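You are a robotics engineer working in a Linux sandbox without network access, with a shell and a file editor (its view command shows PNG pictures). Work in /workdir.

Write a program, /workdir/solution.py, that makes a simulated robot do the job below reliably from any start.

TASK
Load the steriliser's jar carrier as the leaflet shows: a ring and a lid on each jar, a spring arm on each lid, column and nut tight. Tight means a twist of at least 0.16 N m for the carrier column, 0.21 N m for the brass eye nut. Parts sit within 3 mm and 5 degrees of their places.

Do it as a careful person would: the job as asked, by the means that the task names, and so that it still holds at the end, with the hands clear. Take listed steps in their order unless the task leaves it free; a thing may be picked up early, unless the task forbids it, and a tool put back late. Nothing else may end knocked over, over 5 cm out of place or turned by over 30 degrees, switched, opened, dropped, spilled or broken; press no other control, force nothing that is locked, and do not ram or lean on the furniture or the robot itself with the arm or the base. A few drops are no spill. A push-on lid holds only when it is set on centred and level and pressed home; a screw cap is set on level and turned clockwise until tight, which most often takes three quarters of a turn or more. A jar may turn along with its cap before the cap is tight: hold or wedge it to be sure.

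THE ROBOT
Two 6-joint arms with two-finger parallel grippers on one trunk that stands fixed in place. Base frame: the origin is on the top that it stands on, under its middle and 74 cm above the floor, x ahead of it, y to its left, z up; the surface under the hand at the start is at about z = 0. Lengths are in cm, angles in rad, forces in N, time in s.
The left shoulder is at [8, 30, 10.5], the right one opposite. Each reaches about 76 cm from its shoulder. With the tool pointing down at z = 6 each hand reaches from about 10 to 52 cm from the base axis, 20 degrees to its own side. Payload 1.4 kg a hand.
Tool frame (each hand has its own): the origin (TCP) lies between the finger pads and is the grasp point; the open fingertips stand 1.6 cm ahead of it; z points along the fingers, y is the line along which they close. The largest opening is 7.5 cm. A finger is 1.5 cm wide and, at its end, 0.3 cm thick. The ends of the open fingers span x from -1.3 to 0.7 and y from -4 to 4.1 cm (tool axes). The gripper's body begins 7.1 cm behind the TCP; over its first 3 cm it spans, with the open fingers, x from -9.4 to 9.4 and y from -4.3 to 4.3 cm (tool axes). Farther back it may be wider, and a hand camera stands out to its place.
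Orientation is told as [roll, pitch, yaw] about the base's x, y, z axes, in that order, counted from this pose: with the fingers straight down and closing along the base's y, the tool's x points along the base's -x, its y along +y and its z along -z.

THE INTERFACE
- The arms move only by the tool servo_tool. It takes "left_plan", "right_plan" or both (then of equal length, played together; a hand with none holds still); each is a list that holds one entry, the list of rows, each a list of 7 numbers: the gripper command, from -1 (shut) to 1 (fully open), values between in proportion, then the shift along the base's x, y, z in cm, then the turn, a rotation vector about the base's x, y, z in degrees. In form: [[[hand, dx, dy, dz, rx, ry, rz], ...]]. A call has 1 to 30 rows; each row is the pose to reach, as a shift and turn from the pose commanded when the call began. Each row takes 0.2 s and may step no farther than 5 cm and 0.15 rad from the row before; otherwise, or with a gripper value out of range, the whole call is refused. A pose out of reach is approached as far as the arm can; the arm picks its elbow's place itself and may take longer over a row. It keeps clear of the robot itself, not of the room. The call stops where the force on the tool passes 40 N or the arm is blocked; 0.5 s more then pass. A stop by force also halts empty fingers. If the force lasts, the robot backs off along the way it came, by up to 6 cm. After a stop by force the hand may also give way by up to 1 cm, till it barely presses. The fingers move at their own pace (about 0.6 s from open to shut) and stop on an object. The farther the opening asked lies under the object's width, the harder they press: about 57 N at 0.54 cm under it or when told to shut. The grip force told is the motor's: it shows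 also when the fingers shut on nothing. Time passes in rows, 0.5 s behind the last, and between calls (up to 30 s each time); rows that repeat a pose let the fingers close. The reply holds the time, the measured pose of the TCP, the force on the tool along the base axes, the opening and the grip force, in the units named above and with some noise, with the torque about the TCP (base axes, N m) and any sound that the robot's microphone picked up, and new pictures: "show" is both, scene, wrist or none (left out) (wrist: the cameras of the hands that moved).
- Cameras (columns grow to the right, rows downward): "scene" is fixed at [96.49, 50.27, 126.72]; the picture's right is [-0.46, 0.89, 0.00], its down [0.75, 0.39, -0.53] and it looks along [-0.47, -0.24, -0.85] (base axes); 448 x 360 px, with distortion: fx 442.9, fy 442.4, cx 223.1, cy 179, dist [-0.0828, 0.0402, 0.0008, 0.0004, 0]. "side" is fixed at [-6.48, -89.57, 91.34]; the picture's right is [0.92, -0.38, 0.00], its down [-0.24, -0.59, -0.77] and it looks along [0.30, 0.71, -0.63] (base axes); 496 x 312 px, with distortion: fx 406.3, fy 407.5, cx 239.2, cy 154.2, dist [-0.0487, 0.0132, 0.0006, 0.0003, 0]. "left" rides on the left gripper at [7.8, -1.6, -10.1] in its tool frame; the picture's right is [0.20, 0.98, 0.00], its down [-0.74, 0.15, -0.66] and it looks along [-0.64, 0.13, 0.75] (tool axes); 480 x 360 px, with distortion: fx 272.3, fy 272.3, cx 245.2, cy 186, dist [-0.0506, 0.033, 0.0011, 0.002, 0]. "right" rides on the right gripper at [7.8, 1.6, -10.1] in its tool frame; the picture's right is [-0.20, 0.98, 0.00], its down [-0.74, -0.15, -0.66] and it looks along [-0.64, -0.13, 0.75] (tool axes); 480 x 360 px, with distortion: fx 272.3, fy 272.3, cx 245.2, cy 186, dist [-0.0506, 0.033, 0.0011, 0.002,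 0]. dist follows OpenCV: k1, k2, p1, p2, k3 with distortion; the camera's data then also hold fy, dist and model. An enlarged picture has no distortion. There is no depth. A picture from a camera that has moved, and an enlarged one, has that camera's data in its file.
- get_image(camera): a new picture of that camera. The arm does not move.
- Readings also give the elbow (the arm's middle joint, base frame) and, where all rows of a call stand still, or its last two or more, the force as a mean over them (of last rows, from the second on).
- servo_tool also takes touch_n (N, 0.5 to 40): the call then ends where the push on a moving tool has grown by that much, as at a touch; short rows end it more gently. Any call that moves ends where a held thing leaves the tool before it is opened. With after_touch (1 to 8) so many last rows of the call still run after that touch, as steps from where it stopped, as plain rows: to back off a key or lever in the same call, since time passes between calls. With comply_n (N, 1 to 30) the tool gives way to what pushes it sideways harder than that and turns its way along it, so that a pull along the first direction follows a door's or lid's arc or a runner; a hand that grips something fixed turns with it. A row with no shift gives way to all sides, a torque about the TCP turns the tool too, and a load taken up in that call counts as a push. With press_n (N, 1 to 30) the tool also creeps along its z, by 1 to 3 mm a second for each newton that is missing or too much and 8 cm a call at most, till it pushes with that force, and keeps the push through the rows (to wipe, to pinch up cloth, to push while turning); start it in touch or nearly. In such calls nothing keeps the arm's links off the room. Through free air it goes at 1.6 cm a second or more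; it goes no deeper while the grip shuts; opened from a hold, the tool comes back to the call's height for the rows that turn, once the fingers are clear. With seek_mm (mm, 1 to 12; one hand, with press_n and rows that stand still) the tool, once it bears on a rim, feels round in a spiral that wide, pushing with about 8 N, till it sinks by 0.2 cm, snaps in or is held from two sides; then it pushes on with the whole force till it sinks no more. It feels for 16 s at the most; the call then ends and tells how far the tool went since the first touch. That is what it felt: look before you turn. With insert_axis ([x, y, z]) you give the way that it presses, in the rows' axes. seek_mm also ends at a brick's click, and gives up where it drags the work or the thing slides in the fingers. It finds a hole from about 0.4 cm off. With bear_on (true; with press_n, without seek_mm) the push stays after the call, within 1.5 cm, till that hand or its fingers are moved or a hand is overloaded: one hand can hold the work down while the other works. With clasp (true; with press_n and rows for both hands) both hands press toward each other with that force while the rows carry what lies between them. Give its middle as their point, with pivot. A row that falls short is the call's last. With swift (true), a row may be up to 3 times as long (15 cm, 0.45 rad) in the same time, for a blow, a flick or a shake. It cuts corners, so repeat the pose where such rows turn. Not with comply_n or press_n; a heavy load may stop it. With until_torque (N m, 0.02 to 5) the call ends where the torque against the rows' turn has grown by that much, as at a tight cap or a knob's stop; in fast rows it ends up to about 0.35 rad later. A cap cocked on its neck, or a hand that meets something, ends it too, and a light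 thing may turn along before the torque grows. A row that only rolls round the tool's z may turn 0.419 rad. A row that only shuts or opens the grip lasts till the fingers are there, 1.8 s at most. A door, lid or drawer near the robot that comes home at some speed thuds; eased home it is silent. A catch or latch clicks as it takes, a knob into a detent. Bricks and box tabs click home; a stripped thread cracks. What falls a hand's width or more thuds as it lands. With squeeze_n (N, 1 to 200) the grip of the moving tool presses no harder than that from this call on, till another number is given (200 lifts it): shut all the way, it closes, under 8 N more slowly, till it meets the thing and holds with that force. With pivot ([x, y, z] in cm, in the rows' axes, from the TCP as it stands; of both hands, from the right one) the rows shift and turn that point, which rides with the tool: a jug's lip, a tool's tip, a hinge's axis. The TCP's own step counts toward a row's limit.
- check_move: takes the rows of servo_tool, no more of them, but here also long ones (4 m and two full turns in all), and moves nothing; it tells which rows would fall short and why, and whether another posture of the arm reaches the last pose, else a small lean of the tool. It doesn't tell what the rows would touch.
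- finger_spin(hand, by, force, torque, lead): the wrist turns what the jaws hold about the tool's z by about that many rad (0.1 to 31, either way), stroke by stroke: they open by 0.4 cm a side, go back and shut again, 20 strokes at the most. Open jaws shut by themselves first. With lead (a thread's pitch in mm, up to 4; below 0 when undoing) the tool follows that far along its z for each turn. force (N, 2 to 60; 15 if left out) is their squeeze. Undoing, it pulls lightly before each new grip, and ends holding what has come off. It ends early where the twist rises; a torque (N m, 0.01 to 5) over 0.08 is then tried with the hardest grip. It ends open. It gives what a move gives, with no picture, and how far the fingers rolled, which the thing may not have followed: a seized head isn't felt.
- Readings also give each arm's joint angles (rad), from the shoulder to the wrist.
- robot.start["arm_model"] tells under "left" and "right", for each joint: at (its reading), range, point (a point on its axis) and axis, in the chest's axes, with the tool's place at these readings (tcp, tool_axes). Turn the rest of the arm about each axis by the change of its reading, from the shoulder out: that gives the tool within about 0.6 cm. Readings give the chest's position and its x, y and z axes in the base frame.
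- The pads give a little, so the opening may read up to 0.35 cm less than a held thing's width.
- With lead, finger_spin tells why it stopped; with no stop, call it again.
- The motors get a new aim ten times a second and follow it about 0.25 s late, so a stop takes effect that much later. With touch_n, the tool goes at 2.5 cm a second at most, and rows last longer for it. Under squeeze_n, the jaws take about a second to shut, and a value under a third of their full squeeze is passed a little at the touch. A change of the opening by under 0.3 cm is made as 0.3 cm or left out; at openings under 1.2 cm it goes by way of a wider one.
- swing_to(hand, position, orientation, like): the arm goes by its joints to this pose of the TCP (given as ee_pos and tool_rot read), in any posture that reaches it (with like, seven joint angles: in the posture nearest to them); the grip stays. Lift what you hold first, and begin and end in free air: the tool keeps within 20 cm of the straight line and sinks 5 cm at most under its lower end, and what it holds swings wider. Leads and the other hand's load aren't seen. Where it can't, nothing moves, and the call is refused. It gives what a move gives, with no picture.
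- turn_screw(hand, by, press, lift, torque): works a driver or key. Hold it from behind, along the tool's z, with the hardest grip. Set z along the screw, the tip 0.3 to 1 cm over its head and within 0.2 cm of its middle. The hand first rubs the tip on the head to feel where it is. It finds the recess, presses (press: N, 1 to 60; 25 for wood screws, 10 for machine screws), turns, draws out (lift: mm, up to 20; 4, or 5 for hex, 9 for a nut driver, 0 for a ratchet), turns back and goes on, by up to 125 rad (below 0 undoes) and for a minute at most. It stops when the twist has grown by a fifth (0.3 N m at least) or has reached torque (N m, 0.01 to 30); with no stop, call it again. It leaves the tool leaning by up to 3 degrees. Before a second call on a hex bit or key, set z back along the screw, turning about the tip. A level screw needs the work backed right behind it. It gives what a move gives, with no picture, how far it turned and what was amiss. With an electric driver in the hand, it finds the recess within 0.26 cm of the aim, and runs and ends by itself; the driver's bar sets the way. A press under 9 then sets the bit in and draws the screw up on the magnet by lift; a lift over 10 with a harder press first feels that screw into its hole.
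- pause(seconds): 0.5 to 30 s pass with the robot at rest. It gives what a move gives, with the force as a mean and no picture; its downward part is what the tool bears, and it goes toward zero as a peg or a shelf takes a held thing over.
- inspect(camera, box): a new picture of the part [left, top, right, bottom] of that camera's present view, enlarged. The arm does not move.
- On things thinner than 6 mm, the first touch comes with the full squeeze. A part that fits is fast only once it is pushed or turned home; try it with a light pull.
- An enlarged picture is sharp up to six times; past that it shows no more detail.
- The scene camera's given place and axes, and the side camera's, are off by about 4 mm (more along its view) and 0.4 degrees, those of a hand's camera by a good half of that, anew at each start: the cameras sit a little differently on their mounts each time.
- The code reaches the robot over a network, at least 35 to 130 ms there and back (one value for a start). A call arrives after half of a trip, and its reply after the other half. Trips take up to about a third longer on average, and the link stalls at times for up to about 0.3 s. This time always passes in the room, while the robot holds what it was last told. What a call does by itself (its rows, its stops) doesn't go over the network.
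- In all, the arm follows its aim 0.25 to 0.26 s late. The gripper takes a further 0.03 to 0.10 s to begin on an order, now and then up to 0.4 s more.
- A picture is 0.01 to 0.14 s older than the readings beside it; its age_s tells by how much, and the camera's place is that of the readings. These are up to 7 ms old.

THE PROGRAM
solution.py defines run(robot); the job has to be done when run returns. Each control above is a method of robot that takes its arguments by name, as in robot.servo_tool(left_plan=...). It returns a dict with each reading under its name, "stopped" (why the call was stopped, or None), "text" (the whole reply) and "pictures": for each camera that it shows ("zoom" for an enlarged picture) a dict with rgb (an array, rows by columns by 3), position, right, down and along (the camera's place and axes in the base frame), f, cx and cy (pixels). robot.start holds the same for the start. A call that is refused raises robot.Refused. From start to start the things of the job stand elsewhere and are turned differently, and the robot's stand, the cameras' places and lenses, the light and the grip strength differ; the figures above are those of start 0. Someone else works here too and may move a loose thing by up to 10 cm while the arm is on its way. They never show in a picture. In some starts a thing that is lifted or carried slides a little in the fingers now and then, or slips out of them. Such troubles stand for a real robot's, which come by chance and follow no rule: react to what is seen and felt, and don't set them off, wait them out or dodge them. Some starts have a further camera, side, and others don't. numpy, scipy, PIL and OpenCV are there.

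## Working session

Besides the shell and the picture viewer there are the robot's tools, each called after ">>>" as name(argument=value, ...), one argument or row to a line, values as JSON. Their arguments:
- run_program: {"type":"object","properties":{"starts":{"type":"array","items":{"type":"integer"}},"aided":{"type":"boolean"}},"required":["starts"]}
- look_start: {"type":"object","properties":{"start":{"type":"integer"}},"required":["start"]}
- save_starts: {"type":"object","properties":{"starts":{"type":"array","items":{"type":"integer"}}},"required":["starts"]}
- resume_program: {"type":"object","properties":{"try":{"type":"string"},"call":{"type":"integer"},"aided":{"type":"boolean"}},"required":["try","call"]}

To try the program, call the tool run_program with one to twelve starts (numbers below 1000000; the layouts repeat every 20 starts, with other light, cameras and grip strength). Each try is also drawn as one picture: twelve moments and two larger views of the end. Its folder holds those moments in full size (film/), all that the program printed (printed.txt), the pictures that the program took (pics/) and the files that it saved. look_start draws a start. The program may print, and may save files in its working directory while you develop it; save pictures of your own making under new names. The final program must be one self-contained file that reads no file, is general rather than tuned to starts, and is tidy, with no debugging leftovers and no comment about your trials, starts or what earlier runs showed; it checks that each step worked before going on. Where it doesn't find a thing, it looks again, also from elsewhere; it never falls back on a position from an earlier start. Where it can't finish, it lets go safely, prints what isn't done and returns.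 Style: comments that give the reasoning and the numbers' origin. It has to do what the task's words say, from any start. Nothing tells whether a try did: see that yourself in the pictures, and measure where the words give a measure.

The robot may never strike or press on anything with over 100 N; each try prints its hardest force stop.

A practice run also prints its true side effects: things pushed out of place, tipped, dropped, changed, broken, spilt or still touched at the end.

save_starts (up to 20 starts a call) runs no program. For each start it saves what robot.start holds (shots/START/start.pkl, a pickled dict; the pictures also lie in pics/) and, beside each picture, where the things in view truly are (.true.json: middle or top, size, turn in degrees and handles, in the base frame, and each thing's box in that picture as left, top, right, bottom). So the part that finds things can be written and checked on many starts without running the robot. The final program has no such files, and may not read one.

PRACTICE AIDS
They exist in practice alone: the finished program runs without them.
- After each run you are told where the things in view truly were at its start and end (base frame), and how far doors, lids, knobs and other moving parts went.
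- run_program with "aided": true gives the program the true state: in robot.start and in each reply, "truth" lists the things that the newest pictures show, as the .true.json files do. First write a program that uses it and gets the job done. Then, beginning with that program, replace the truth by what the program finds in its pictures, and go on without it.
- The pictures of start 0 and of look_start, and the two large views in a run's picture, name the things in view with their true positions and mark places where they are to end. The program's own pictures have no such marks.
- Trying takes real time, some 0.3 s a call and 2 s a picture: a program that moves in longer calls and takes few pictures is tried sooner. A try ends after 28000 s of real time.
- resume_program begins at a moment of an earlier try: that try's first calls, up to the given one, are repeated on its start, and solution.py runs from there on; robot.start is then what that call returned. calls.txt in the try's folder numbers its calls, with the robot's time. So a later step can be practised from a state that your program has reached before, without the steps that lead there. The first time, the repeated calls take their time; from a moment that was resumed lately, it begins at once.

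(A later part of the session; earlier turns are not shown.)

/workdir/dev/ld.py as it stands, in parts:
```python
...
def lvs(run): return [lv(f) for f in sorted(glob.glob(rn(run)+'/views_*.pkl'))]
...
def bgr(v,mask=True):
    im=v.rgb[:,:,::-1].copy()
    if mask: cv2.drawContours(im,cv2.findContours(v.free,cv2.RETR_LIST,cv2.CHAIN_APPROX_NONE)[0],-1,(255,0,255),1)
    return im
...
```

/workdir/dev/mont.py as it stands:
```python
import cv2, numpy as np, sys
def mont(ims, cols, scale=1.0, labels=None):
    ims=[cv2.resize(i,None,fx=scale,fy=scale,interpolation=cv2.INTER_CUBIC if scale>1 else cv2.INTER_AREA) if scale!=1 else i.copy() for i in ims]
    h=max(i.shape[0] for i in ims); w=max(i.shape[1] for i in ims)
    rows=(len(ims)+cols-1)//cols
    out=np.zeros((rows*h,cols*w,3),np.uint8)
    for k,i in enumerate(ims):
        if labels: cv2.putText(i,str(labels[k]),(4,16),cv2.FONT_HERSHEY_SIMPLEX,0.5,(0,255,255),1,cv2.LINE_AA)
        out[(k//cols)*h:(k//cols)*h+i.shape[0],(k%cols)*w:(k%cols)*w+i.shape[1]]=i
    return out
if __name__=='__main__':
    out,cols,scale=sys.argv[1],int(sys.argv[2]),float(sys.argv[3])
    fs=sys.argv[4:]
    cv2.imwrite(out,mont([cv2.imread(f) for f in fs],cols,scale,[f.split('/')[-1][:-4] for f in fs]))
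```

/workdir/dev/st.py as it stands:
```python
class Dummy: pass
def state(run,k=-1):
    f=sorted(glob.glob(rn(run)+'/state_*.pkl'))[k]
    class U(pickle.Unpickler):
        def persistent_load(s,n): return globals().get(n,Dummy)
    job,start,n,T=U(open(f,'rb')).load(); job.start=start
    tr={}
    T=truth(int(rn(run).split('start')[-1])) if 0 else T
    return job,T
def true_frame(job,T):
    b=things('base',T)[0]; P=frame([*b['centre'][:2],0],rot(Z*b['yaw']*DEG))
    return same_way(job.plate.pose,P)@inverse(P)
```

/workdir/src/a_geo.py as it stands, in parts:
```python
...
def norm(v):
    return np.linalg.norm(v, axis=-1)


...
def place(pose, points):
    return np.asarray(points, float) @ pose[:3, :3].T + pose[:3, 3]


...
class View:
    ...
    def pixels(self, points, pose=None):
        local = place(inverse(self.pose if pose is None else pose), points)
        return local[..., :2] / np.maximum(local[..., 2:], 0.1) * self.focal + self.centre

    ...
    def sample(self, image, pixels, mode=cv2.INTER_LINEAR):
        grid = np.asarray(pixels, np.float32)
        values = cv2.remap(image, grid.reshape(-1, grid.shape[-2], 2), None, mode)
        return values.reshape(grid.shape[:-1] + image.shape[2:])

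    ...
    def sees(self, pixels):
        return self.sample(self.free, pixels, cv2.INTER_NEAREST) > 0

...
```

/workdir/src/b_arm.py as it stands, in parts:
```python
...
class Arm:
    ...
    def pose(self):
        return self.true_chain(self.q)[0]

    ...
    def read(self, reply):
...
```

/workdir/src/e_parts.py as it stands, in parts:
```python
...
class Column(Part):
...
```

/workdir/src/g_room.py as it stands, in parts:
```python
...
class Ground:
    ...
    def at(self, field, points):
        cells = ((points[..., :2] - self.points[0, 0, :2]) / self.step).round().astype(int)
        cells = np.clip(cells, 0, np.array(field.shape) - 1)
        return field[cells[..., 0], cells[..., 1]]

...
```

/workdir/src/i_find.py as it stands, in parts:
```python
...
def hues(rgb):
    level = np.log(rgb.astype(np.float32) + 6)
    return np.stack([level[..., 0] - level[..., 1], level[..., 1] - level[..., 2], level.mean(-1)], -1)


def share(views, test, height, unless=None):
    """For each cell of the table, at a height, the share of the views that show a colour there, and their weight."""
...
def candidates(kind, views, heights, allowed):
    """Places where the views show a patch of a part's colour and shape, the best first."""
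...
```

>>> resume_program(
  try="037_start46",
  call=186,
  aided=true,
)

```text
start 46: the program ran to its end; ended at 389 s after 5 calls; force stops 1, the hardest at 43 N; side effects: carrier column is still touched; picture: runs/038_start46/film.png
truly, at the start (base frame, cm): round carrier base middle [32.6, 12.2, 1.0], turned -92.0 degrees; small cherry jar middle [28.4, 53.8, 4.3], turned -169.0 degrees; rubber jar ring middle [27.4, -7.2, 1.8], turned -89.0 degrees; glass jar lid middle [35.9, -15.2, 1.5], turned -127.0 degrees; small cherry jar middle [21.3, 44.9, 3.9], turned 3.0 degrees; rubber jar ring middle [27.5, -16.7, 1.8], turned -89.0 degrees; glass jar lid middle [36.5, -30.2, 1.5], turned -85.0 degrees; small cherry jar middle [39.7, 48.8, 4.3], turned 14.0 degrees; rubber jar ring middle [27.7, -26.2, 1.8], turned -89.0 degrees; glass jar lid middle [47.5, -9.7, 1.5], turned -92.0 degrees; small cherry jar middle [47.8, 54.5, 4.3], turned -176.0 degrees; rubber jar ring middle [36.4, -7.1, 1.8], turned -89.0 degrees; glass jar lid middle [45.5, -16.4, 1.5], turned -89.0 degrees; four-armed lid spring middle [37.4, 29.3, 1.4], turned 104.0 degrees; carrier column middle [21.2, 31.8, 1.4], turned 126.0 degrees; brass eye nut middle [45.2, -33.2, 1.4], turned -99.0 degrees
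truly, at the end (base frame, cm): round carrier base middle [32.7, 12.2, 1.0], turned -92.0 degrees; small cherry jar middle [28.4, 53.8, 4.3], turned -169.0 degrees; rubber jar ring middle [27.4, -7.2, 1.8], turned -89.0 degrees; glass jar lid middle [35.9, -15.2, 1.5], turned -127.0 degrees; small cherry jar middle [21.3, 44.9, 3.9], turned 3.0 degrees; rubber jar ring middle [27.5, -16.7, 1.8], turned -89.0 degrees; glass jar lid middle [36.5, -30.2, 1.5], turned -85.0 degrees; small cherry jar middle [39.7, 48.8, 4.3], turned 14.0 degrees; rubber jar ring middle [27.7, -26.2, 1.8], turned -89.0 degrees; glass jar lid middle [47.5, -9.7, 1.5], turned -92.0 degrees; small cherry jar middle [47.8, 54.5, 4.3], turned -176.0 degrees; rubber jar ring middle [36.4, -7.1, 1.8], turned -89.0 degrees; glass jar lid middle [45.5, -16.4, 1.5], turned -89.0 degrees; four-armed lid spring middle [37.4, 29.3, 1.4], turned 104.0 degrees; carrier column middle [32.7, 12.2, 6.5], turned -100.0 degrees; brass eye nut middle [45.2, -33.2, 1.4], turned -99.0 degrees
clock: 388.3
left_ee_pos: [31.89, 12.52, 8.81]
left_tool_rot: [0.016, 0.051, 0.913]
left_wrist_force: [-5.1, 7.8, 30.2]
left_ft_torque: [-0.2, -0.64, 0.11]
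left_width: 4.32
left_finger_force: 0.0
left_joint angles: [0.433, 0.211, 0.0, 1.749, 1.208, 1.525, 1.346]
left_elbow: [12.79, 26.8, 36.28]
right_ee_pos: [15.9, -51.14, 19.75]
right_tool_rot: [-0.016, -0.234, -1.131]
right_wrist_force: [0.7, -0.2, -0.4]
right_ft_torque: [0.0, 0.02, 0.01]
right_width: 7.49
right_finger_force: 0.1
right_joint angles: [-1.122, -0.152, 0.0, 1.66, 1.401, 1.588, 0.009]
right_elbow: [5.09, -28.22, 36.61]
left joints allow a turn about the tool's z of: [3.665, -0.524]
chest position: [-0.0, -0.02, 10.49]
chest axes: [[1.0, 0.0, 0.0004], [0.0, 1.0, 0.0001], [-0.0004, -0.0001, 1.0]]
stops so far: 1, the hardest at 43 N
```

```bash
cd /workdir; cat dev/b7.py | head -30; cat > dev/q5.py <<'E'
exec(open('/workdir/dev/ld.py').read()); exec(open('/workdir/dev/st.py').read())
run=sys.argv[1]; job,T=state(run,0); c=place(job.W,np.array([float(x) for x in sys.argv[2].split(',')]))
ims=[];L=[]
for v in lvs(run)[22:42]:
    u=v.pixels(c)
    if v.sees(u[None])[0] and (c-v.pose[:3,3])@v.pose[:3,2]>0:
        s=v.focal[0]/norm(c-v.pose[:3,3]); k=200/(22*s); M=np.array([[k,0,100-k*u[0]],[0,k,100-k*u[1]]])
        ims.append(cv2.warpAffine(bgr(v),M,(200,200))); h=hues(cv2.GaussianBlur(v.rgb,(0,0),.7))-v.grey; L.append('%d %s'%(v.n,v.sample(h,u[None])[0]))
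        print(L[-1])
g=job.room.ground; print(g.at(g.to_tall,c),g.at(g.to_clear,c))
vs=[v for v in lvs(run)[22:42] if v.focal[0]<300]
print(candidates(Column,vs,[1.9],(g.to_tall>-1.5)&(g.to_clear<1)))
print(candidates(Column,vs,[1.9],1))
m=np.stack([share(vs,Column.coloured,1.9)[0],(g.to_clear<1)*.3,(g.to_tall<=-1.5)*.5],-1); m=cv2.resize((m*255).astype(np.uint8)[::-1,::-1],None,fx=3,fy=3)
a=mont(ims,4,1,[l.split()[0] for l in L]); W=max(a.shape[1],m.shape[1]); pad=lambda x:np.pad(x,((0,0),(0,W-x.shape[1]),(0,0)))
cv2.imwrite('v/a.png',np.vstack([pad(a),pad(m)]))
E
grep -n "SURVEY\|calibrated" runs/037_start50/log.txt | head -4; python3 -W ignore dev/q5.py 037_start50 8.2,47.5,1.4
```

```text
exec(open('/workdir/dev/ld.py').read())
exec(open('/workdir/dev/st.py').read())
import time
def setup(run):
    job,T=state(run); V=lvs(run); W=true_frame(job,T); vs=[v for v in V if v.tag=='survey']
    for side in ('left','right'):
        cal=[v for v in V if v.tag=='cal' and v.side==side][-8:]; pl=place(job.plate.pose,np.concatenate([circle(r,.8) for r in (2,4,6,8,9.5)]))
        g=np.median(np.concatenate([hues(v.sample(v.rgb,v.pixels(pl)))[v.sees(v.pixels(pl))] for v in cal]),0)
        for v in vs:
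            if v.side==side: v.grey=g
    return job,T,W,vs
def check(run,verbose=False):
    job,T,W,vs=setup(run); t0=time.time(); room=Room((job.left,job.right)); room.ground=G=map_ground(vs,job.plate,np.array([job.left.foot,job.right.foot])); room.parts=[job.plate]; room.unknown=0
    im=np.zeros(G.to_mat.shape+(3,),np.uint8); im[G.to_clear<0]=(60,110,160); im[G.to_mat<0]=(160,110,60); im[G.to_tall<0]=255
    out=run[4:]
    for k in KINDS_:
        ps=detect(k,vs,room,k.count,[k.level]); room.parts+=ps; out+=' %s'%k.__name__[:3]
        for t in [t for t in T if kind_of(t['name']) is k]:
            c=place(W,np.array(t['centre'])); p=min(ps,key=lambda p:norm(p.middle-c),default=None)
            if p is None or norm(p.middle-c)>1.5: out+=' MISS(%.0f,%.0f)'%tuple(c[:2]); continue
            out+=' %.0f/%.0f'%(10*norm(p.middle-c),abs(between(p.axis,Z)/DEG-t['tilt']))
        for p in ps:
            for q in place(p.pose,p.hull): cv2.circle(im,tuple(((q[:2]-G.points[0,0,:2])/.5).round().astype(int)[::-1]),0,(0,255,0))
    cv2.imwrite('/workdir/v/map_%s.png'%run[-2:],im[::-1,::-1]); print(out,'%.0fs'%(time.time()-t0),flush=True); return job,room
KINDS_=(Ring,Lid,Nut,Jar,Spring,Column)
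if __name__=='__main__':
    for run in sys.argv[1:]: check(run)
1:#26 v13 calibrated left [26.32 24.45  0.  ]
2:#45 v21 calibrated right [26.32 24.45  0.  ]
3:#49 v22 SURVEY
25 [0.04 0.04 0.05]
30 [0.04 0.04 0.17]
31 [0.01 0.01 0.14]
32 [0.   0.03 0.07]
35 [ 0.14  0.05 -1.03]
37 [ 0.13  0.07 -0.76]
39 [ 0.09  0.09 -0.84]
27.579844 -5.29535
[(np.float64(0.631905908159254), array([59. ,  4. ,  1.9])), (np.float64(0.6210618679702155), array([47. , 15. ,  1.9])), (np.float64(0.6207451357957104), array([47. ,  6. ,  1.9])), (np.float64(0.5944713144841126), array([47.5, 42. ,  1.9]))]
[(np.float64(0.8023819895930617), array([ 0. , -3.5,  1.9])), (np.float64(0.6745485887417295), array([-4.5,  4.5,  1.9])), (np.float64(0.6699973977669371), array([ 6.5, 21.5,  1.9])), (np.float64(0.631905908159254), array([59. ,  4. ,  1.9]))]
```

View /workdir/v/a.png

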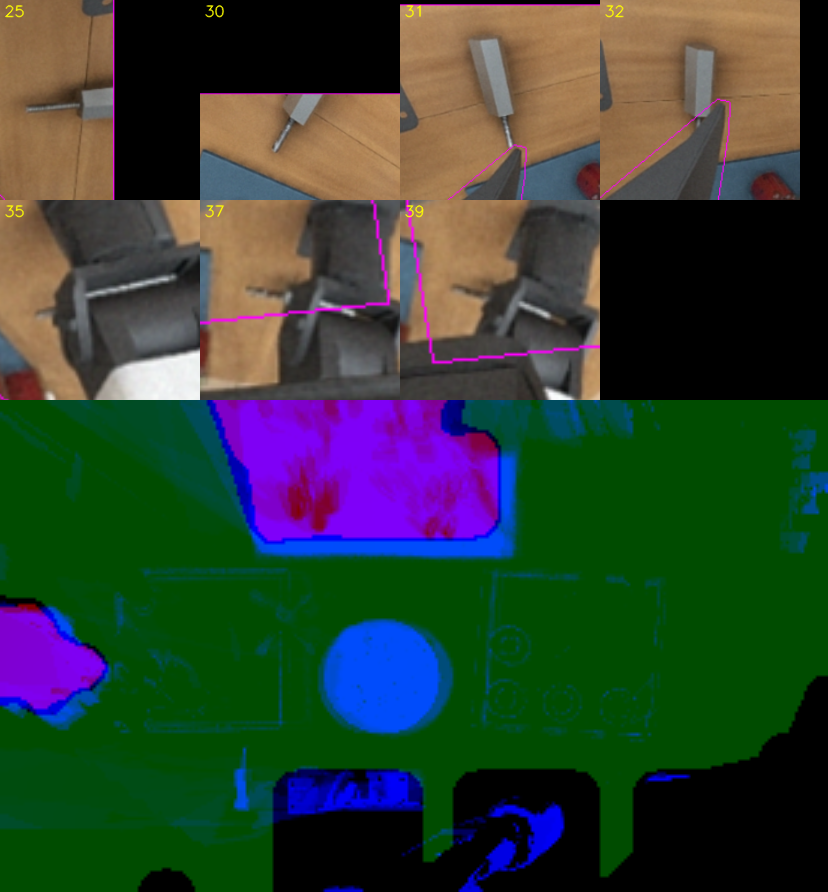

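```bash
cd /workdir; ls; wc -l src/*.py; cat src/a_geo.py src/b_arm.py
```

```text
bak
dev
pics
runs
shots
solution.py
src
start0
v
   177 src/a_geo.py
   332 src/b_arm.py
    94 src/c_plate.py
    36 src/d_calibrate.py
   339 src/e_parts.py
   133 src/f_fit.py
   137 src/g_room.py
   114 src/i_find.py
   254 src/j_scout.py
   434 src/k_job.py
    16 src/l_run.py
  2066 total
import itertools

import cv2
import numpy as np
from scipy.optimize import least_squares
from scipy.sparse.csgraph import dijkstra
from scipy.spatial import cKDTree
from scipy.spatial.transform import Rotation

X, Y, Z = np.eye(3)
DEG = np.pi / 180
DOWN = np.diag([-1.0, 1.0, -1.0])  # the tool's axes at roll = pitch = yaw = 0
inverse = np.linalg.inv


class Failed(Exception):
    """A step could not be done; the text says which."""


class Lost(Failed):
    """A part is not where it was thought to be: it was moved, or it slipped from the fingers."""

    def __init__(self, part):
        super().__init__(f"the {part.name} is not where it was")
        self.part = part


# ---------------------------------------------------------------- geometry

def norm(v):
    return np.linalg.norm(v, axis=-1)


def unit(v):
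    return v / np.maximum(norm(v), 1e-12)[..., None]


def cross(a, b):
    return a[..., [1, 2, 0]] * b[..., [2, 0, 1]] - a[..., [2, 0, 1]] * b[..., [1, 2, 0]]


def flat(v):
    return v * [1, 1, 0]


def heading(angle):
    return np.array([np.cos(angle), np.sin(angle), 0.0])


def bearing(v):
    return np.arctan2(v[1], v[0])


def wrap(angle, period=2 * np.pi):
    return (angle + period / 2) % period - period / 2


def between(a, b):
    return np.arctan2(norm(cross(a, b)), a @ b)


def rot(vector):
    return cv2.Rodrigues(np.asarray(vector, float))[0]


def rotvec(matrix):
    return cv2.Rodrigues(np.ascontiguousarray(matrix[:3, :3]))[0].ravel()


def swing(a, b):
    """The shortest rotation that takes direction a to direction b."""
    return rot(unit(cross(a, b)) * between(a, b))


def frame(position=(0, 0, 0), rotation=np.eye(3)):
    pose = np.eye(4)
    pose[:3, :3], pose[:3, 3] = rotation, position
    return pose


def place(pose, points):
    return np.asarray(points, float) @ pose[:3, :3].T + pose[:3, 3]


def place_all(poses, points):
    poses = np.asarray(poses)
    return points @ poses[:, :3, :3].transpose(0, 2, 1) + poses[:, None, :3, 3]


def shifted(pose, shift):
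    return frame(pose[:3, 3] + shift, pose[:3, :3])


def turned(pose, rotation, pivot):
    return frame(pivot - rotation @ pivot, rotation) @ pose


def drawn_back(tools, back, up=0.0):
    """Tool poses moved back along their own z, and upward."""
    tools = np.array(tools)
    tools[..., :3, 3] += up * Z - back * tools[..., :3, 2]
    return tools


def along(pose, axis, position):
    """The pose with its z swung onto an axis by the shortest way, at a new position."""
    return frame(position, swing(pose[:3, 2], axis) @ pose[:3, :3])


def spins(count):
    return np.array([frame(rotation=rot(Z * 2 * np.pi * i / count)) for i in range(count)])


def nudged(pose, step):
    """The pose after a small shift and turn (6 numbers) in its own axes."""
    return pose @ frame(step[:3], rot(step[3:6]))


def blend(a, b, share):
    turn = rot(rotvec(b[:3, :3] @ a[:3, :3].T) * share)
    return frame(a[:3, 3] + (b[:3, 3] - a[:3, 3]) * share, turn @ a[:3, :3])


def circle(radius, height, count=48):
    angle = (np.arange(count) + 0.5) * 2 * np.pi / count
    return np.c_[radius * np.cos(angle), radius * np.sin(angle), np.full(count, height)]


class View:
    """A picture, freed of lens distortion, with the pose of its camera."""

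    def __init__(self, picture):
        self.focal = np.array([picture["f"], picture.get("fy", picture["f"])])
        self.centre = np.array([picture["cx"], picture["cy"]])
        self.rgb = np.ascontiguousarray(picture["rgb"])
        if "dist" in picture:
            lens = np.diag([*self.focal, 1.0])
            lens[:2, 2] = self.centre
            maps = cv2.initUndistortRectifyMap(lens, np.asarray(picture["dist"], float), None, lens,
                                               self.rgb.shape[1::-1], cv2.CV_32FC1)
            self.rgb = cv2.remap(self.rgb, *maps, cv2.INTER_CUBIC, borderMode=cv2.BORDER_REPLICATE)
        axes = np.c_[picture["right"], picture["down"], picture["along"]]
        self.pose = frame(picture["position"], Rotation.from_matrix(axes).as_matrix())
        self.size = np.array(self.rgb.shape[1::-1])
        self.free = np.ones(self.rgb.shape[:2], np.uint8)  # 0 where the hand hides the room
        self.slopes = {}

    def pixels(self, points, pose=None):
        local = place(inverse(self.pose if pose is None else pose), points)
        return local[..., :2] / np.maximum(local[..., 2:], 0.1) * self.focal + self.centre

    def rays(self, pixels, pose=None):
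        local = (np.asarray(pixels, float) - self.centre) / self.focal
        local = np.concatenate([local, np.ones_like(local[..., :1])], -1)
        return local @ (self.pose if pose is None else pose)[:3, :3].T

    def at_height(self, pixels, height, pose=None):
        rays, eye = self.rays(pixels, pose), (self.pose if pose is None else pose)[:3, 3]
        return eye + rays * ((height - eye[2]) / np.minimum(rays[..., 2:], -1e-3))

    def sample(self, image, pixels, mode=cv2.INTER_LINEAR):
        grid = np.asarray(pixels, np.float32)
        values = cv2.remap(image, grid.reshape(-1, grid.shape[-2], 2), None, mode)
        return values.reshape(grid.shape[:-1] + image.shape[2:])

    def hide(self, corners):
        cv2.fillConvexPoly(self.free, cv2.convexHull(self.pixels(corners).round().astype(np.int32)), 0)

    def sees(self, pixels):
        return self.sample(self.free, pixels, cv2.INTER_NEAREST) > 0

    def from_above(self, middle, half, step):
        """The level square round a point as seen from above: colours, what of it shows, points."""
        side = np.arange(-half, half + step / 2, step)
        points = np.stack(np.broadcast_arrays(middle[0] + side[None], middle[1] + side[:, None], middle[2]), -1)
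        pixels = self.pixels(points)
        return self.sample(self.rgb, pixels), self.sees(pixels), points


# ---------------------------------------------------------------- the arms

OPENING = 7.5
EMPTY = 0.25  # under this opening the fingers hold nothing: the thinnest part is 0.7, and the pads give 0.35
JOINTS = [0, 1, 3, 4, 5, 6]  # the third of the seven readings belongs to no joint
WRIST = np.array([-4.4, 0, -16.7])  # where the last two axes cross, in the tool's axes, by the arm's model
# How far (rad) a joint stays behind its aim through friction, measured by stepping each one.
FRICTION = np.array([11, 16, 17, 20, 21, 15]) / 1000
SCATTER = 0.0025  # by this much it changes from one move to the next
STIFFNESS = np.array([80, 80, 80, 10, 10, 10]) * 100  # N cm per rad, from the joints' lag against a push
# What the readings don't know of: the joints' zeros, how far the middle four sag for each cm of
# the hand's lever, a tilt of the foot, a shift of the wrist and one of the foot. The usual values
# and their spread come from calibrating on many pictures of the plate.
USUAL_ERRORS = np.r_[0, 0.01, [0] * 4, 0, 5e-5, 7e-4, 8e-4, 0, -0.01, [0] * 6]
ERROR_SPREAD = np.r_[0.02, 0.015, 0.02, [0.04] * 3, 5e-5, 1.5e-4, 3e-4, 3e-4, 0.012, 0.012, [0.08] * 3, 0.7, 0.7, 0.25]
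# Corners of one finger in the tool's axes, y counted from its inner face, measured in pictures
# that one hand took of the other: a straight edge on the camera's side, a wide fin on the other.
FINGER = np.array([[0.7, -0.05, 1.6], [0.7, 0.4, 1.6], [-0.8, -0.05, 1.6], [-0.8, 0.4, 1.6], [0.7, 2.5, -5.2],
                   [0.7, 2.5, -7.5], [0.7, 0.0, -7.5], [-9.5, -0.05, -5.7], [-9.5, 2.5, -7.5]])
# The hand behind the fingers as balls (x, y, z, radius) in the tool's axes: its body, the camera
# of either hand with its bracket, and the wrist's motors.
HAND = np.array([[x, y, -8.2, 1.6] for x in (-7.8, -4.4, -0.9) for y in (-2.8, 0, 2.8)]
                + [[7.8, -1.6, -10.3, 1.9], [7.8, 1.6, -10.3, 1.9], [3.5, 0, -11, 1.8]]
                + [[-4.4, 0, -12, 3.3], [-4.4, 0, -16.7, 3.8], [-8.4, 0, -16.7, 3.8]])
# One finger likewise, y counted from its inner face, in rows from the tip to the root of the fin.
FINGER_BALLS = np.array([[x, radius, z, radius] for z, fin, radius, count in
                         ((1.4, -0.5, 0.2, 2), (0.5, -1.2, 0.3, 3), (-0.6, -2.0, 0.4, 3), (-2.0, -3.0, 0.55, 4),
                          (-3.6, -4.3, 0.8, 4), (-5.2, -6.4, 1.05, 4), (-6.8, -8.4, 1.25, 4))
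                         for x in np.linspace(fin, 0.7 - radius, count)])


def hand_balls(width):
    one = FINGER_BALLS + [0, min(width, OPENING) / 2, 0, 0]
    return np.r_[HAND, one, one * [1, -1, 1, 1]]


class Arm:
    """One arm: its kinematics, corrected by calibration, and moves that allow for joint friction."""

    def __init__(self, robot, side):
        self.robot, self.side = robot, side
        model, chest = robot.start["arm_model"][side], np.array(robot.start["chest position"])
        self.zero = np.array(model["at"])[JOINTS]
        self.limits = np.array(model["range"])[JOINTS].T
        self.points = np.array(model["point"])[JOINTS] + chest
        self.axes = unit(np.array(model["axis"])[JOINTS])
        self.tool = frame(model["tcp"] + chest, Rotation.from_matrix(np.transpose(model["tool_axes"])).as_matrix())
        self.foot = flat(self.points[0])
        self.errors = USUAL_ERRORS
        self.mount = np.eye(4)  # where the camera truly sits, seen from where it is said to sit
        self.grey = np.zeros(3)  # the hues with which it shows the plate's bare steel
        self.grip = 1.0
        self.held, self.hold = None, None  # the part in the fingers, and its pose in the tool's axes
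        self.q = self.zero
        self.read(robot.start)
        self.slack, self.way = FRICTION.copy(), np.zeros(6)  # each joint's friction, and how it last turned
        self.spread = np.tile(np.diag([0.0, 0.003 ** 2]), (6, 1, 1))
        self.forget_aim()
        self.lens = self.mounted(View(robot.start["pictures"][side]))
        self.eye = self.lens.on_tool

    # -- kinematics

    def chain(self, q):
        """The tool's pose as the motors read it, with a point and the direction of each joint's axis."""
        rotation, origin, points, axes = np.eye(3), np.zeros(3), np.empty((6, 3)), np.empty((6, 3))
        for i in range(6):
            points[i], axes[i] = rotation @ self.points[i] + origin, rotation @ self.axes[i]
            rotation = rotation @ rot(self.axes[i] * (q[i] - self.zero[i]))
            origin = points[i] - rotation @ self.points[i]
        return frame(origin, rotation) @ self.tool, points, axes

    def true_chain(self, q, errors=None):
        errors = self.errors if errors is None else errors
        pose, points, axes = self.chain(q + errors[:6])
        sweeps = cross(axes, pose[:3, 3] - points)
        sag = np.r_[0, errors[6:10], 0] * cross(axes, points - place(pose, -10 * Z))[:, 2]
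        tilt = np.r_[errors[10:12], 0]
        wrist = np.c_[axes[4], cross(axes[5], axes[4]), axes[5]]
        shift = sag @ sweeps + cross(tilt, pose[:3, 3] - self.foot) + wrist @ errors[12:15] + errors[15:]
        return frame(pose[:3, 3] + shift, rot(sag @ axes + tilt) @ pose[:3, :3]), points, axes

    @property
    def pose(self):
        return self.true_chain(self.q)[0]

    @property
    def tip(self):
        return self.pose[:3, 3]

    @property
    def balls(self):
        """The hand with what it holds."""
        load = place(self.hold, self.held.hull) if self.held else np.empty((0, 3))
        return np.r_[hand_balls(self.width), np.c_[load, np.full(len(load), 0.2)]]

    def solve(self, goal, seed=None, chain=None, margin=0.035):
        """Joint angles for a pose, kept a friction band off the joints' ends; None if out of reach."""
        chain, q = chain or self.true_chain, self.q if seed is None else seed
        last = np.inf
        for step in range(40):
            pose, points, axes = chain(q)
            miss = np.r_[goal[:3, 3] - pose[:3, 3], 20 * rotvec(goal[:3, :3] @ pose[:3, :3].T)]
            if norm(miss) < 0.003 and (step or np.all(np.abs(q - self.limits.mean(0))
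                                                      < np.ptp(self.limits, axis=0) / 2 - margin)):
                return q
            if step > 5 and norm(miss) > 0.98 * last:
                break
            last = norm(miss)
            jacobian = np.r_[cross(axes, pose[:3, 3] - points).T, 20 * axes.T]
            change = np.linalg.solve(jacobian.T @ jacobian + 0.05 * np.eye(6), jacobian.T @ miss)
            q = np.clip(q + change / max(1, np.abs(change).max() / 0.6),
                        self.limits[0] + margin, self.limits[1] - margin)
        return None

    def postures(self, tools):
        """Joint angles for many poses at once, with the elbow up; in closed form, so good to a degree or two."""
        square = np.array([0, 0, 1, 1, 1, 0]) * np.pi / 2  # here every joint's axis lies along one of the base's
        pose, points, axes = self.chain(square)
        in_plane = lambda point: point[0] - self.foot[0] + 1j * point[2]
        shoulder, elbow, forearm, crossing = map(in_plane, (*points[1:4], place(pose, WRIST)))
        upper, lower = elbow - shoulder, forearm - elbow
        wrists = tools[:, :3, :3] @ WRIST + tools[:, :3, 3] - self.foot
        direction = bearing(wrists.T)
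        turn = Rotation.from_rotvec(np.outer(-direction, Z)).as_matrix() @ tools[:, :3, :3] @ pose[:3, :3].T
        pitch = np.arctan2(turn[:, 0, 2], turn[:, 2, 2])
        span = norm(wrists[:, :2]) + 1j * wrists[:, 2] + (forearm - crossing) * np.exp(-1j * pitch) - shoulder
        cosine = (np.abs(span) ** 2 - abs(upper) ** 2 - abs(lower) ** 2) / (2 * abs(upper) * abs(lower))
        bend = np.angle(lower / upper) + np.arccos(np.clip(cosine, -1, 1))
        lift = np.angle((upper + lower * np.exp(-1j * bend)) / span)
        turns = np.c_[direction, lift, bend, pitch - lift - bend,
                      -np.arcsin(np.clip(turn[:, 1, 2], -1, 1)), np.arctan2(turn[:, 1, 0], turn[:, 1, 1])]
        return square - self.errors[:6] + turns * np.sum(axes * [Z, Y, Y, Y, X, Z], 1).round()

    def leeway(self, tools):
        """For each pose, how far (rad) the joints stay from their ends; the elbow is to stay bent by 0.25."""
        q = self.postures(tools)
        return np.minimum(q - self.limits[0] - [0, 0, 0.25, 0, 0, 0], self.limits[1] - q).min(1)

    def posture(self, goal):
        return self.solve(goal, np.clip(self.postures(goal[None])[0], *self.limits))

    def leaning(self, position, lean=0.0, roll=0.0):
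        """The tool at a position, leaning away from the shoulder and rolled about its own axis."""
        outward = rot(Z * bearing(position - self.foot))
        return frame(position, outward @ rot(-Y * lean) @ rot(Z * roll) @ DOWN)

    # -- readings

    def read(self, reply):
        reading = lambda name: np.array(reply[f"{self.side}_{name}"])
        self.told = frame(reading("ee_pos"), Rotation.from_euler("xyz", reading("tool_rot")).as_matrix() @ DOWN)
        angles = reading("joint angles")[JOINTS]
        exact = self.solve(self.told, angles, self.chain, -0.1)  # the pose is told more finely than the angles
        self.q = angles if exact is None else exact
        self.width, self.force = float(reading("width")), reading("wrist_force")
        self.torque = reading("ft_torque")
        self.reply = reply
        return reply

    def forget_aim(self):
        """After a call that steers by itself, the aim is only known to lie near the joints."""
        self.aim = self.q.copy()
        self.spread[:, 0, :], self.spread[:, :, 0] = 0, 0
        self.spread[:, 0, 0] = FRICTION ** 2

    def learn_friction(self, before, last_aim, way):
        """Kalman update of the middle and the half width of each joint's friction band."""
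        drift = 0.001 + 0.01 * min(np.abs(self.q - before).max(), 0.4)
        for j in range(6):
            miss = last_aim[j] - self.slack[j] * way[j] - self.q[j]
            # A miss beyond the friction's own scatter comes from a load, which shifts the whole band.
            self.spread[j] += np.diag([drift ** 2 + max(miss ** 2 - (2 * SCATTER) ** 2, 0), (0.4 * drift) ** 2])
            moved = (self.q[j] - before[j]) * way[j] > 0.002
            if abs(way[j]) == 1 and (moved or miss * way[j] > 0):
                row = np.array([1.0, way[j]])
                gain = self.spread[j] @ row / (row @ self.spread[j] @ row + SCATTER ** 2)
                self.aim[j] -= gain[0] * miss
                self.slack[j] = np.clip(self.slack[j] + gain[1] * miss, 0.5 * FRICTION[j], 1.6 * FRICTION[j])
                self.spread[j] -= np.outer(gain, row @ self.spread[j])
        self.aim = np.clip(self.aim, self.q - self.slack, self.q + self.slack)

    # -- moves

    def send(self, aims, **options):
        """Command these joint aims, one a row, with rows put between where a step would be too long."""
        poses, last = [], self.aim
        for aim in aims:
            aim = np.clip(aim, self.limits[0] + 0.004, self.limits[1] - 0.004)
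            a, b = self.chain(last)[0], self.chain(aim)[0]
            count = int(max(norm(b[:3, 3] - a[:3, 3]) / 4.5, norm(rotvec(b @ inverse(a))) / 0.135)) + 1
            poses += [last + (aim - last) * (i + 1) / count for i in range(count)]
            last = aim
        for batch in np.array_split(np.array(poses), (len(poses) + 29) // 30):
            start = self.chain(self.aim)[0]
            rows = [[self.grip, *(pose[:3, 3] - start[:3, 3]), *rotvec(pose @ inverse(start)) / DEG]
                    for pose in (self.chain(aim)[0] for aim in batch)]
            self.read(self.robot.servo_tool(**{self.side + "_plan": [np.array(rows).tolist()]}, **options))
            self.aim = batch[-1].copy()
            if self.reply["stopped"]:
                self.forget_aim()
            if self.held and ("left the tool" in str(self.reply["stopped"]) or self.width < EMPTY):
                raise Lost(self.let_go())
            if self.reply["stopped"]:
                return False
        return True

    def bias(self, q, push=0.0):
        """How far the aims must lead the joints to bear the held part and to push it down (N) as well."""
        pose, points, axes = self.chain(q)
        middle = place(pose @ self.hold, Z * self.held.height / 2) if self.held else pose[:3, 3]
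        return cross(axes, middle - points)[:, 2] * ((self.held.weight if self.held else 0) - push) / STIFFNESS

    def follow(self, path, free=True, push=(0, 0), **options):
        """Move through these joint angles, each aim leading its joint by the friction band.

        The last row puts the aim back in the middle of the band, where the joint stays at rest.
        With free=False the tool may be held up by something, so the end says nothing about friction.
        push is the downward force at the start and the end of the way."""
        before, last, way, aims = self.q, self.q, np.zeros(6), []
        for q, force in zip(path, np.linspace(*push, len(path) + 1)[1:]):
            way = np.clip(way + (q - last) / 0.0007, -1, 1)
            bias = self.bias(q, force)
            aims.append(q + bias + self.slack * way)
            last = q
        self.way = np.where(way == 0, self.way, way)
        if not self.send(aims + [aims[-1]] * 2 + [last + bias], **options):
            return False
        if np.abs(self.q - last).max() > 0.12:  # the robot ended the call early
            self.forget_aim()
            return False
        if free:
            self.aim -= bias
            self.learn_friction(before, aims[-1] - bias, way)
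            self.aim += bias
        return True

    def straight(self, goals, step=1.5, start=None, seed=None):
        """Joint angles along straight lines through the poses; None if a part is out of reach."""
        path, last = [self.q if seed is None else seed], self.pose if start is None else start
        for goal in goals:
            length = max(norm(goal[:3, 3] - last[:3, 3]), 20 * norm(rotvec(goal @ inverse(last))))
            count = int(length / step) + 1
            for i in range(count):
                q = self.solve(blend(last, goal, (i + 1) / count), path[-1], margin=0.012)
                if q is None:
                    return None
                path.append(q)
            last = goal
        return path[1:]

    def line(self, *goals, step=1.5, **options):
        path = self.straight(goals, step)
        if path is None:
            raise Failed(f"the {self.side} arm cannot reach along its way")
        return self.follow(path, **options)

    def miss(self, goal, point, twist):
        """The error of a point that rides with the tool, and what each joint does to it.

        Height counts half, a radian of tilt as 4 cm and one about the vertical as `twist` cm."""
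        weights = np.array([1, 1, 0.5, 4, 4, twist])
        pose, points, axes = self.true_chain(self.q)
        return (weights * np.r_[place(goal, point) - place(pose, point), rotvec(goal @ inverse(pose))],
                weights[:, None] * np.r_[cross(axes, place(pose, point) - points).T, axes.T])

    def edge_to(self, goal, point=np.zeros(3), twist=1.0, **options):
        """One small move toward a pose. Each joint that moves adds its scatter, twice that if it
        turns back, so only those move that help."""
        miss, jacobian = self.miss(goal, point, twist)
        choices = []
        for used in itertools.product((0, 1), repeat=6):
            part = jacobian * used
            change = np.linalg.solve(part.T @ part + 0.3 * np.eye(6), part.T @ miss)
            scatter = SCATTER * np.where(change * self.way < 0, 2, 1)
            beyond = np.any(np.abs(self.q + change - self.limits.mean(0)) > np.ptp(self.limits, axis=0) / 2 - 0.01)
            choices.append((np.sum((part @ change - miss) ** 2) + np.sum((part * scatter) ** 2) + beyond, change))
        change = min(choices[1:], key=lambda choice: choice[0])[1]
        steps = int(np.abs(change).max() / 0.02) + 1
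        return self.follow([self.q + change * (i + 1) / steps for i in range(steps)], **options)

    def settle(self, goal, point=np.zeros(3), twist=1.0, within=0.1, tries=4, **options):
        for _ in range(tries):
            if norm(self.miss(goal, point, twist)[0]) > within:
                self.edge_to(goal, point, twist, **options)

    def let_go(self):
        """Count the held part as standing where the hand now has it."""
        part, self.held = self.held, None
        part.pose = self.pose @ self.hold
        return part

    def open_to(self, width, rows=1, **options):
        self.grip = float(np.clip(2 * width / OPENING - 1, -1, 1))
        self.send([self.aim] * rows, **options)

    # -- the hand's camera

    def camera(self, tool):
        return tool @ self.eye @ self.mount

    def look(self, points=None):
        """The hand camera's view, at its calibrated pose; enlarged round the points, if any are given."""
        if points is None:
            picture = self.robot.get_image(camera=self.side)["pictures"][self.side]
        else:
            pixels = self.lens.pixels(points, self.camera(self.pose))
            low, high = pixels.min(0), pixels.max(0)
            size = self.lens.size * np.clip(np.max((high - low) / self.lens.size), 1 / 6, 1)
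            corner = np.clip((low + high - size) / 2, 0, self.lens.size - size)
            box = [int(round(v)) for v in (*corner, *(corner + size))]
            picture = self.robot.inspect(camera=self.side, box=box)["pictures"]["zoom"]
        return self.mounted(View(picture))

    def mounted(self, view):
        """Put a view just taken at its calibrated pose, and mark what the hand hides in it."""
        view.q, view.on_tool, view.grey = self.q, inverse(self.told) @ view.pose, self.grey
        view.pose = self.pose @ view.on_tool @ self.mount
        body = np.array(list(itertools.product((0.7, -3), (-7, 7), (-6.5, -8.5))))
        fingers = [(FINGER + [0, self.width / 2, 0]) * [1, side, 1] for side in (1, -1)]
        for corners in (body, *fingers):
            view.hide(place(self.pose, corners))
        return view

    def sharpness(self, tool, points):
        """The pixels per cm with which the open hand's camera would show level ground at these points."""
        camera = self.camera(tool)
        sight = camera[:3, 3] - points
        shown = self.lens.sees(self.lens.pixels(points, camera)) & (sight @ camera[:3, 2] < 0)
        return shown * self.lens.focal[0] / norm(sight) * np.sqrt(np.maximum(unit(sight)[:, 2], 0))
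```

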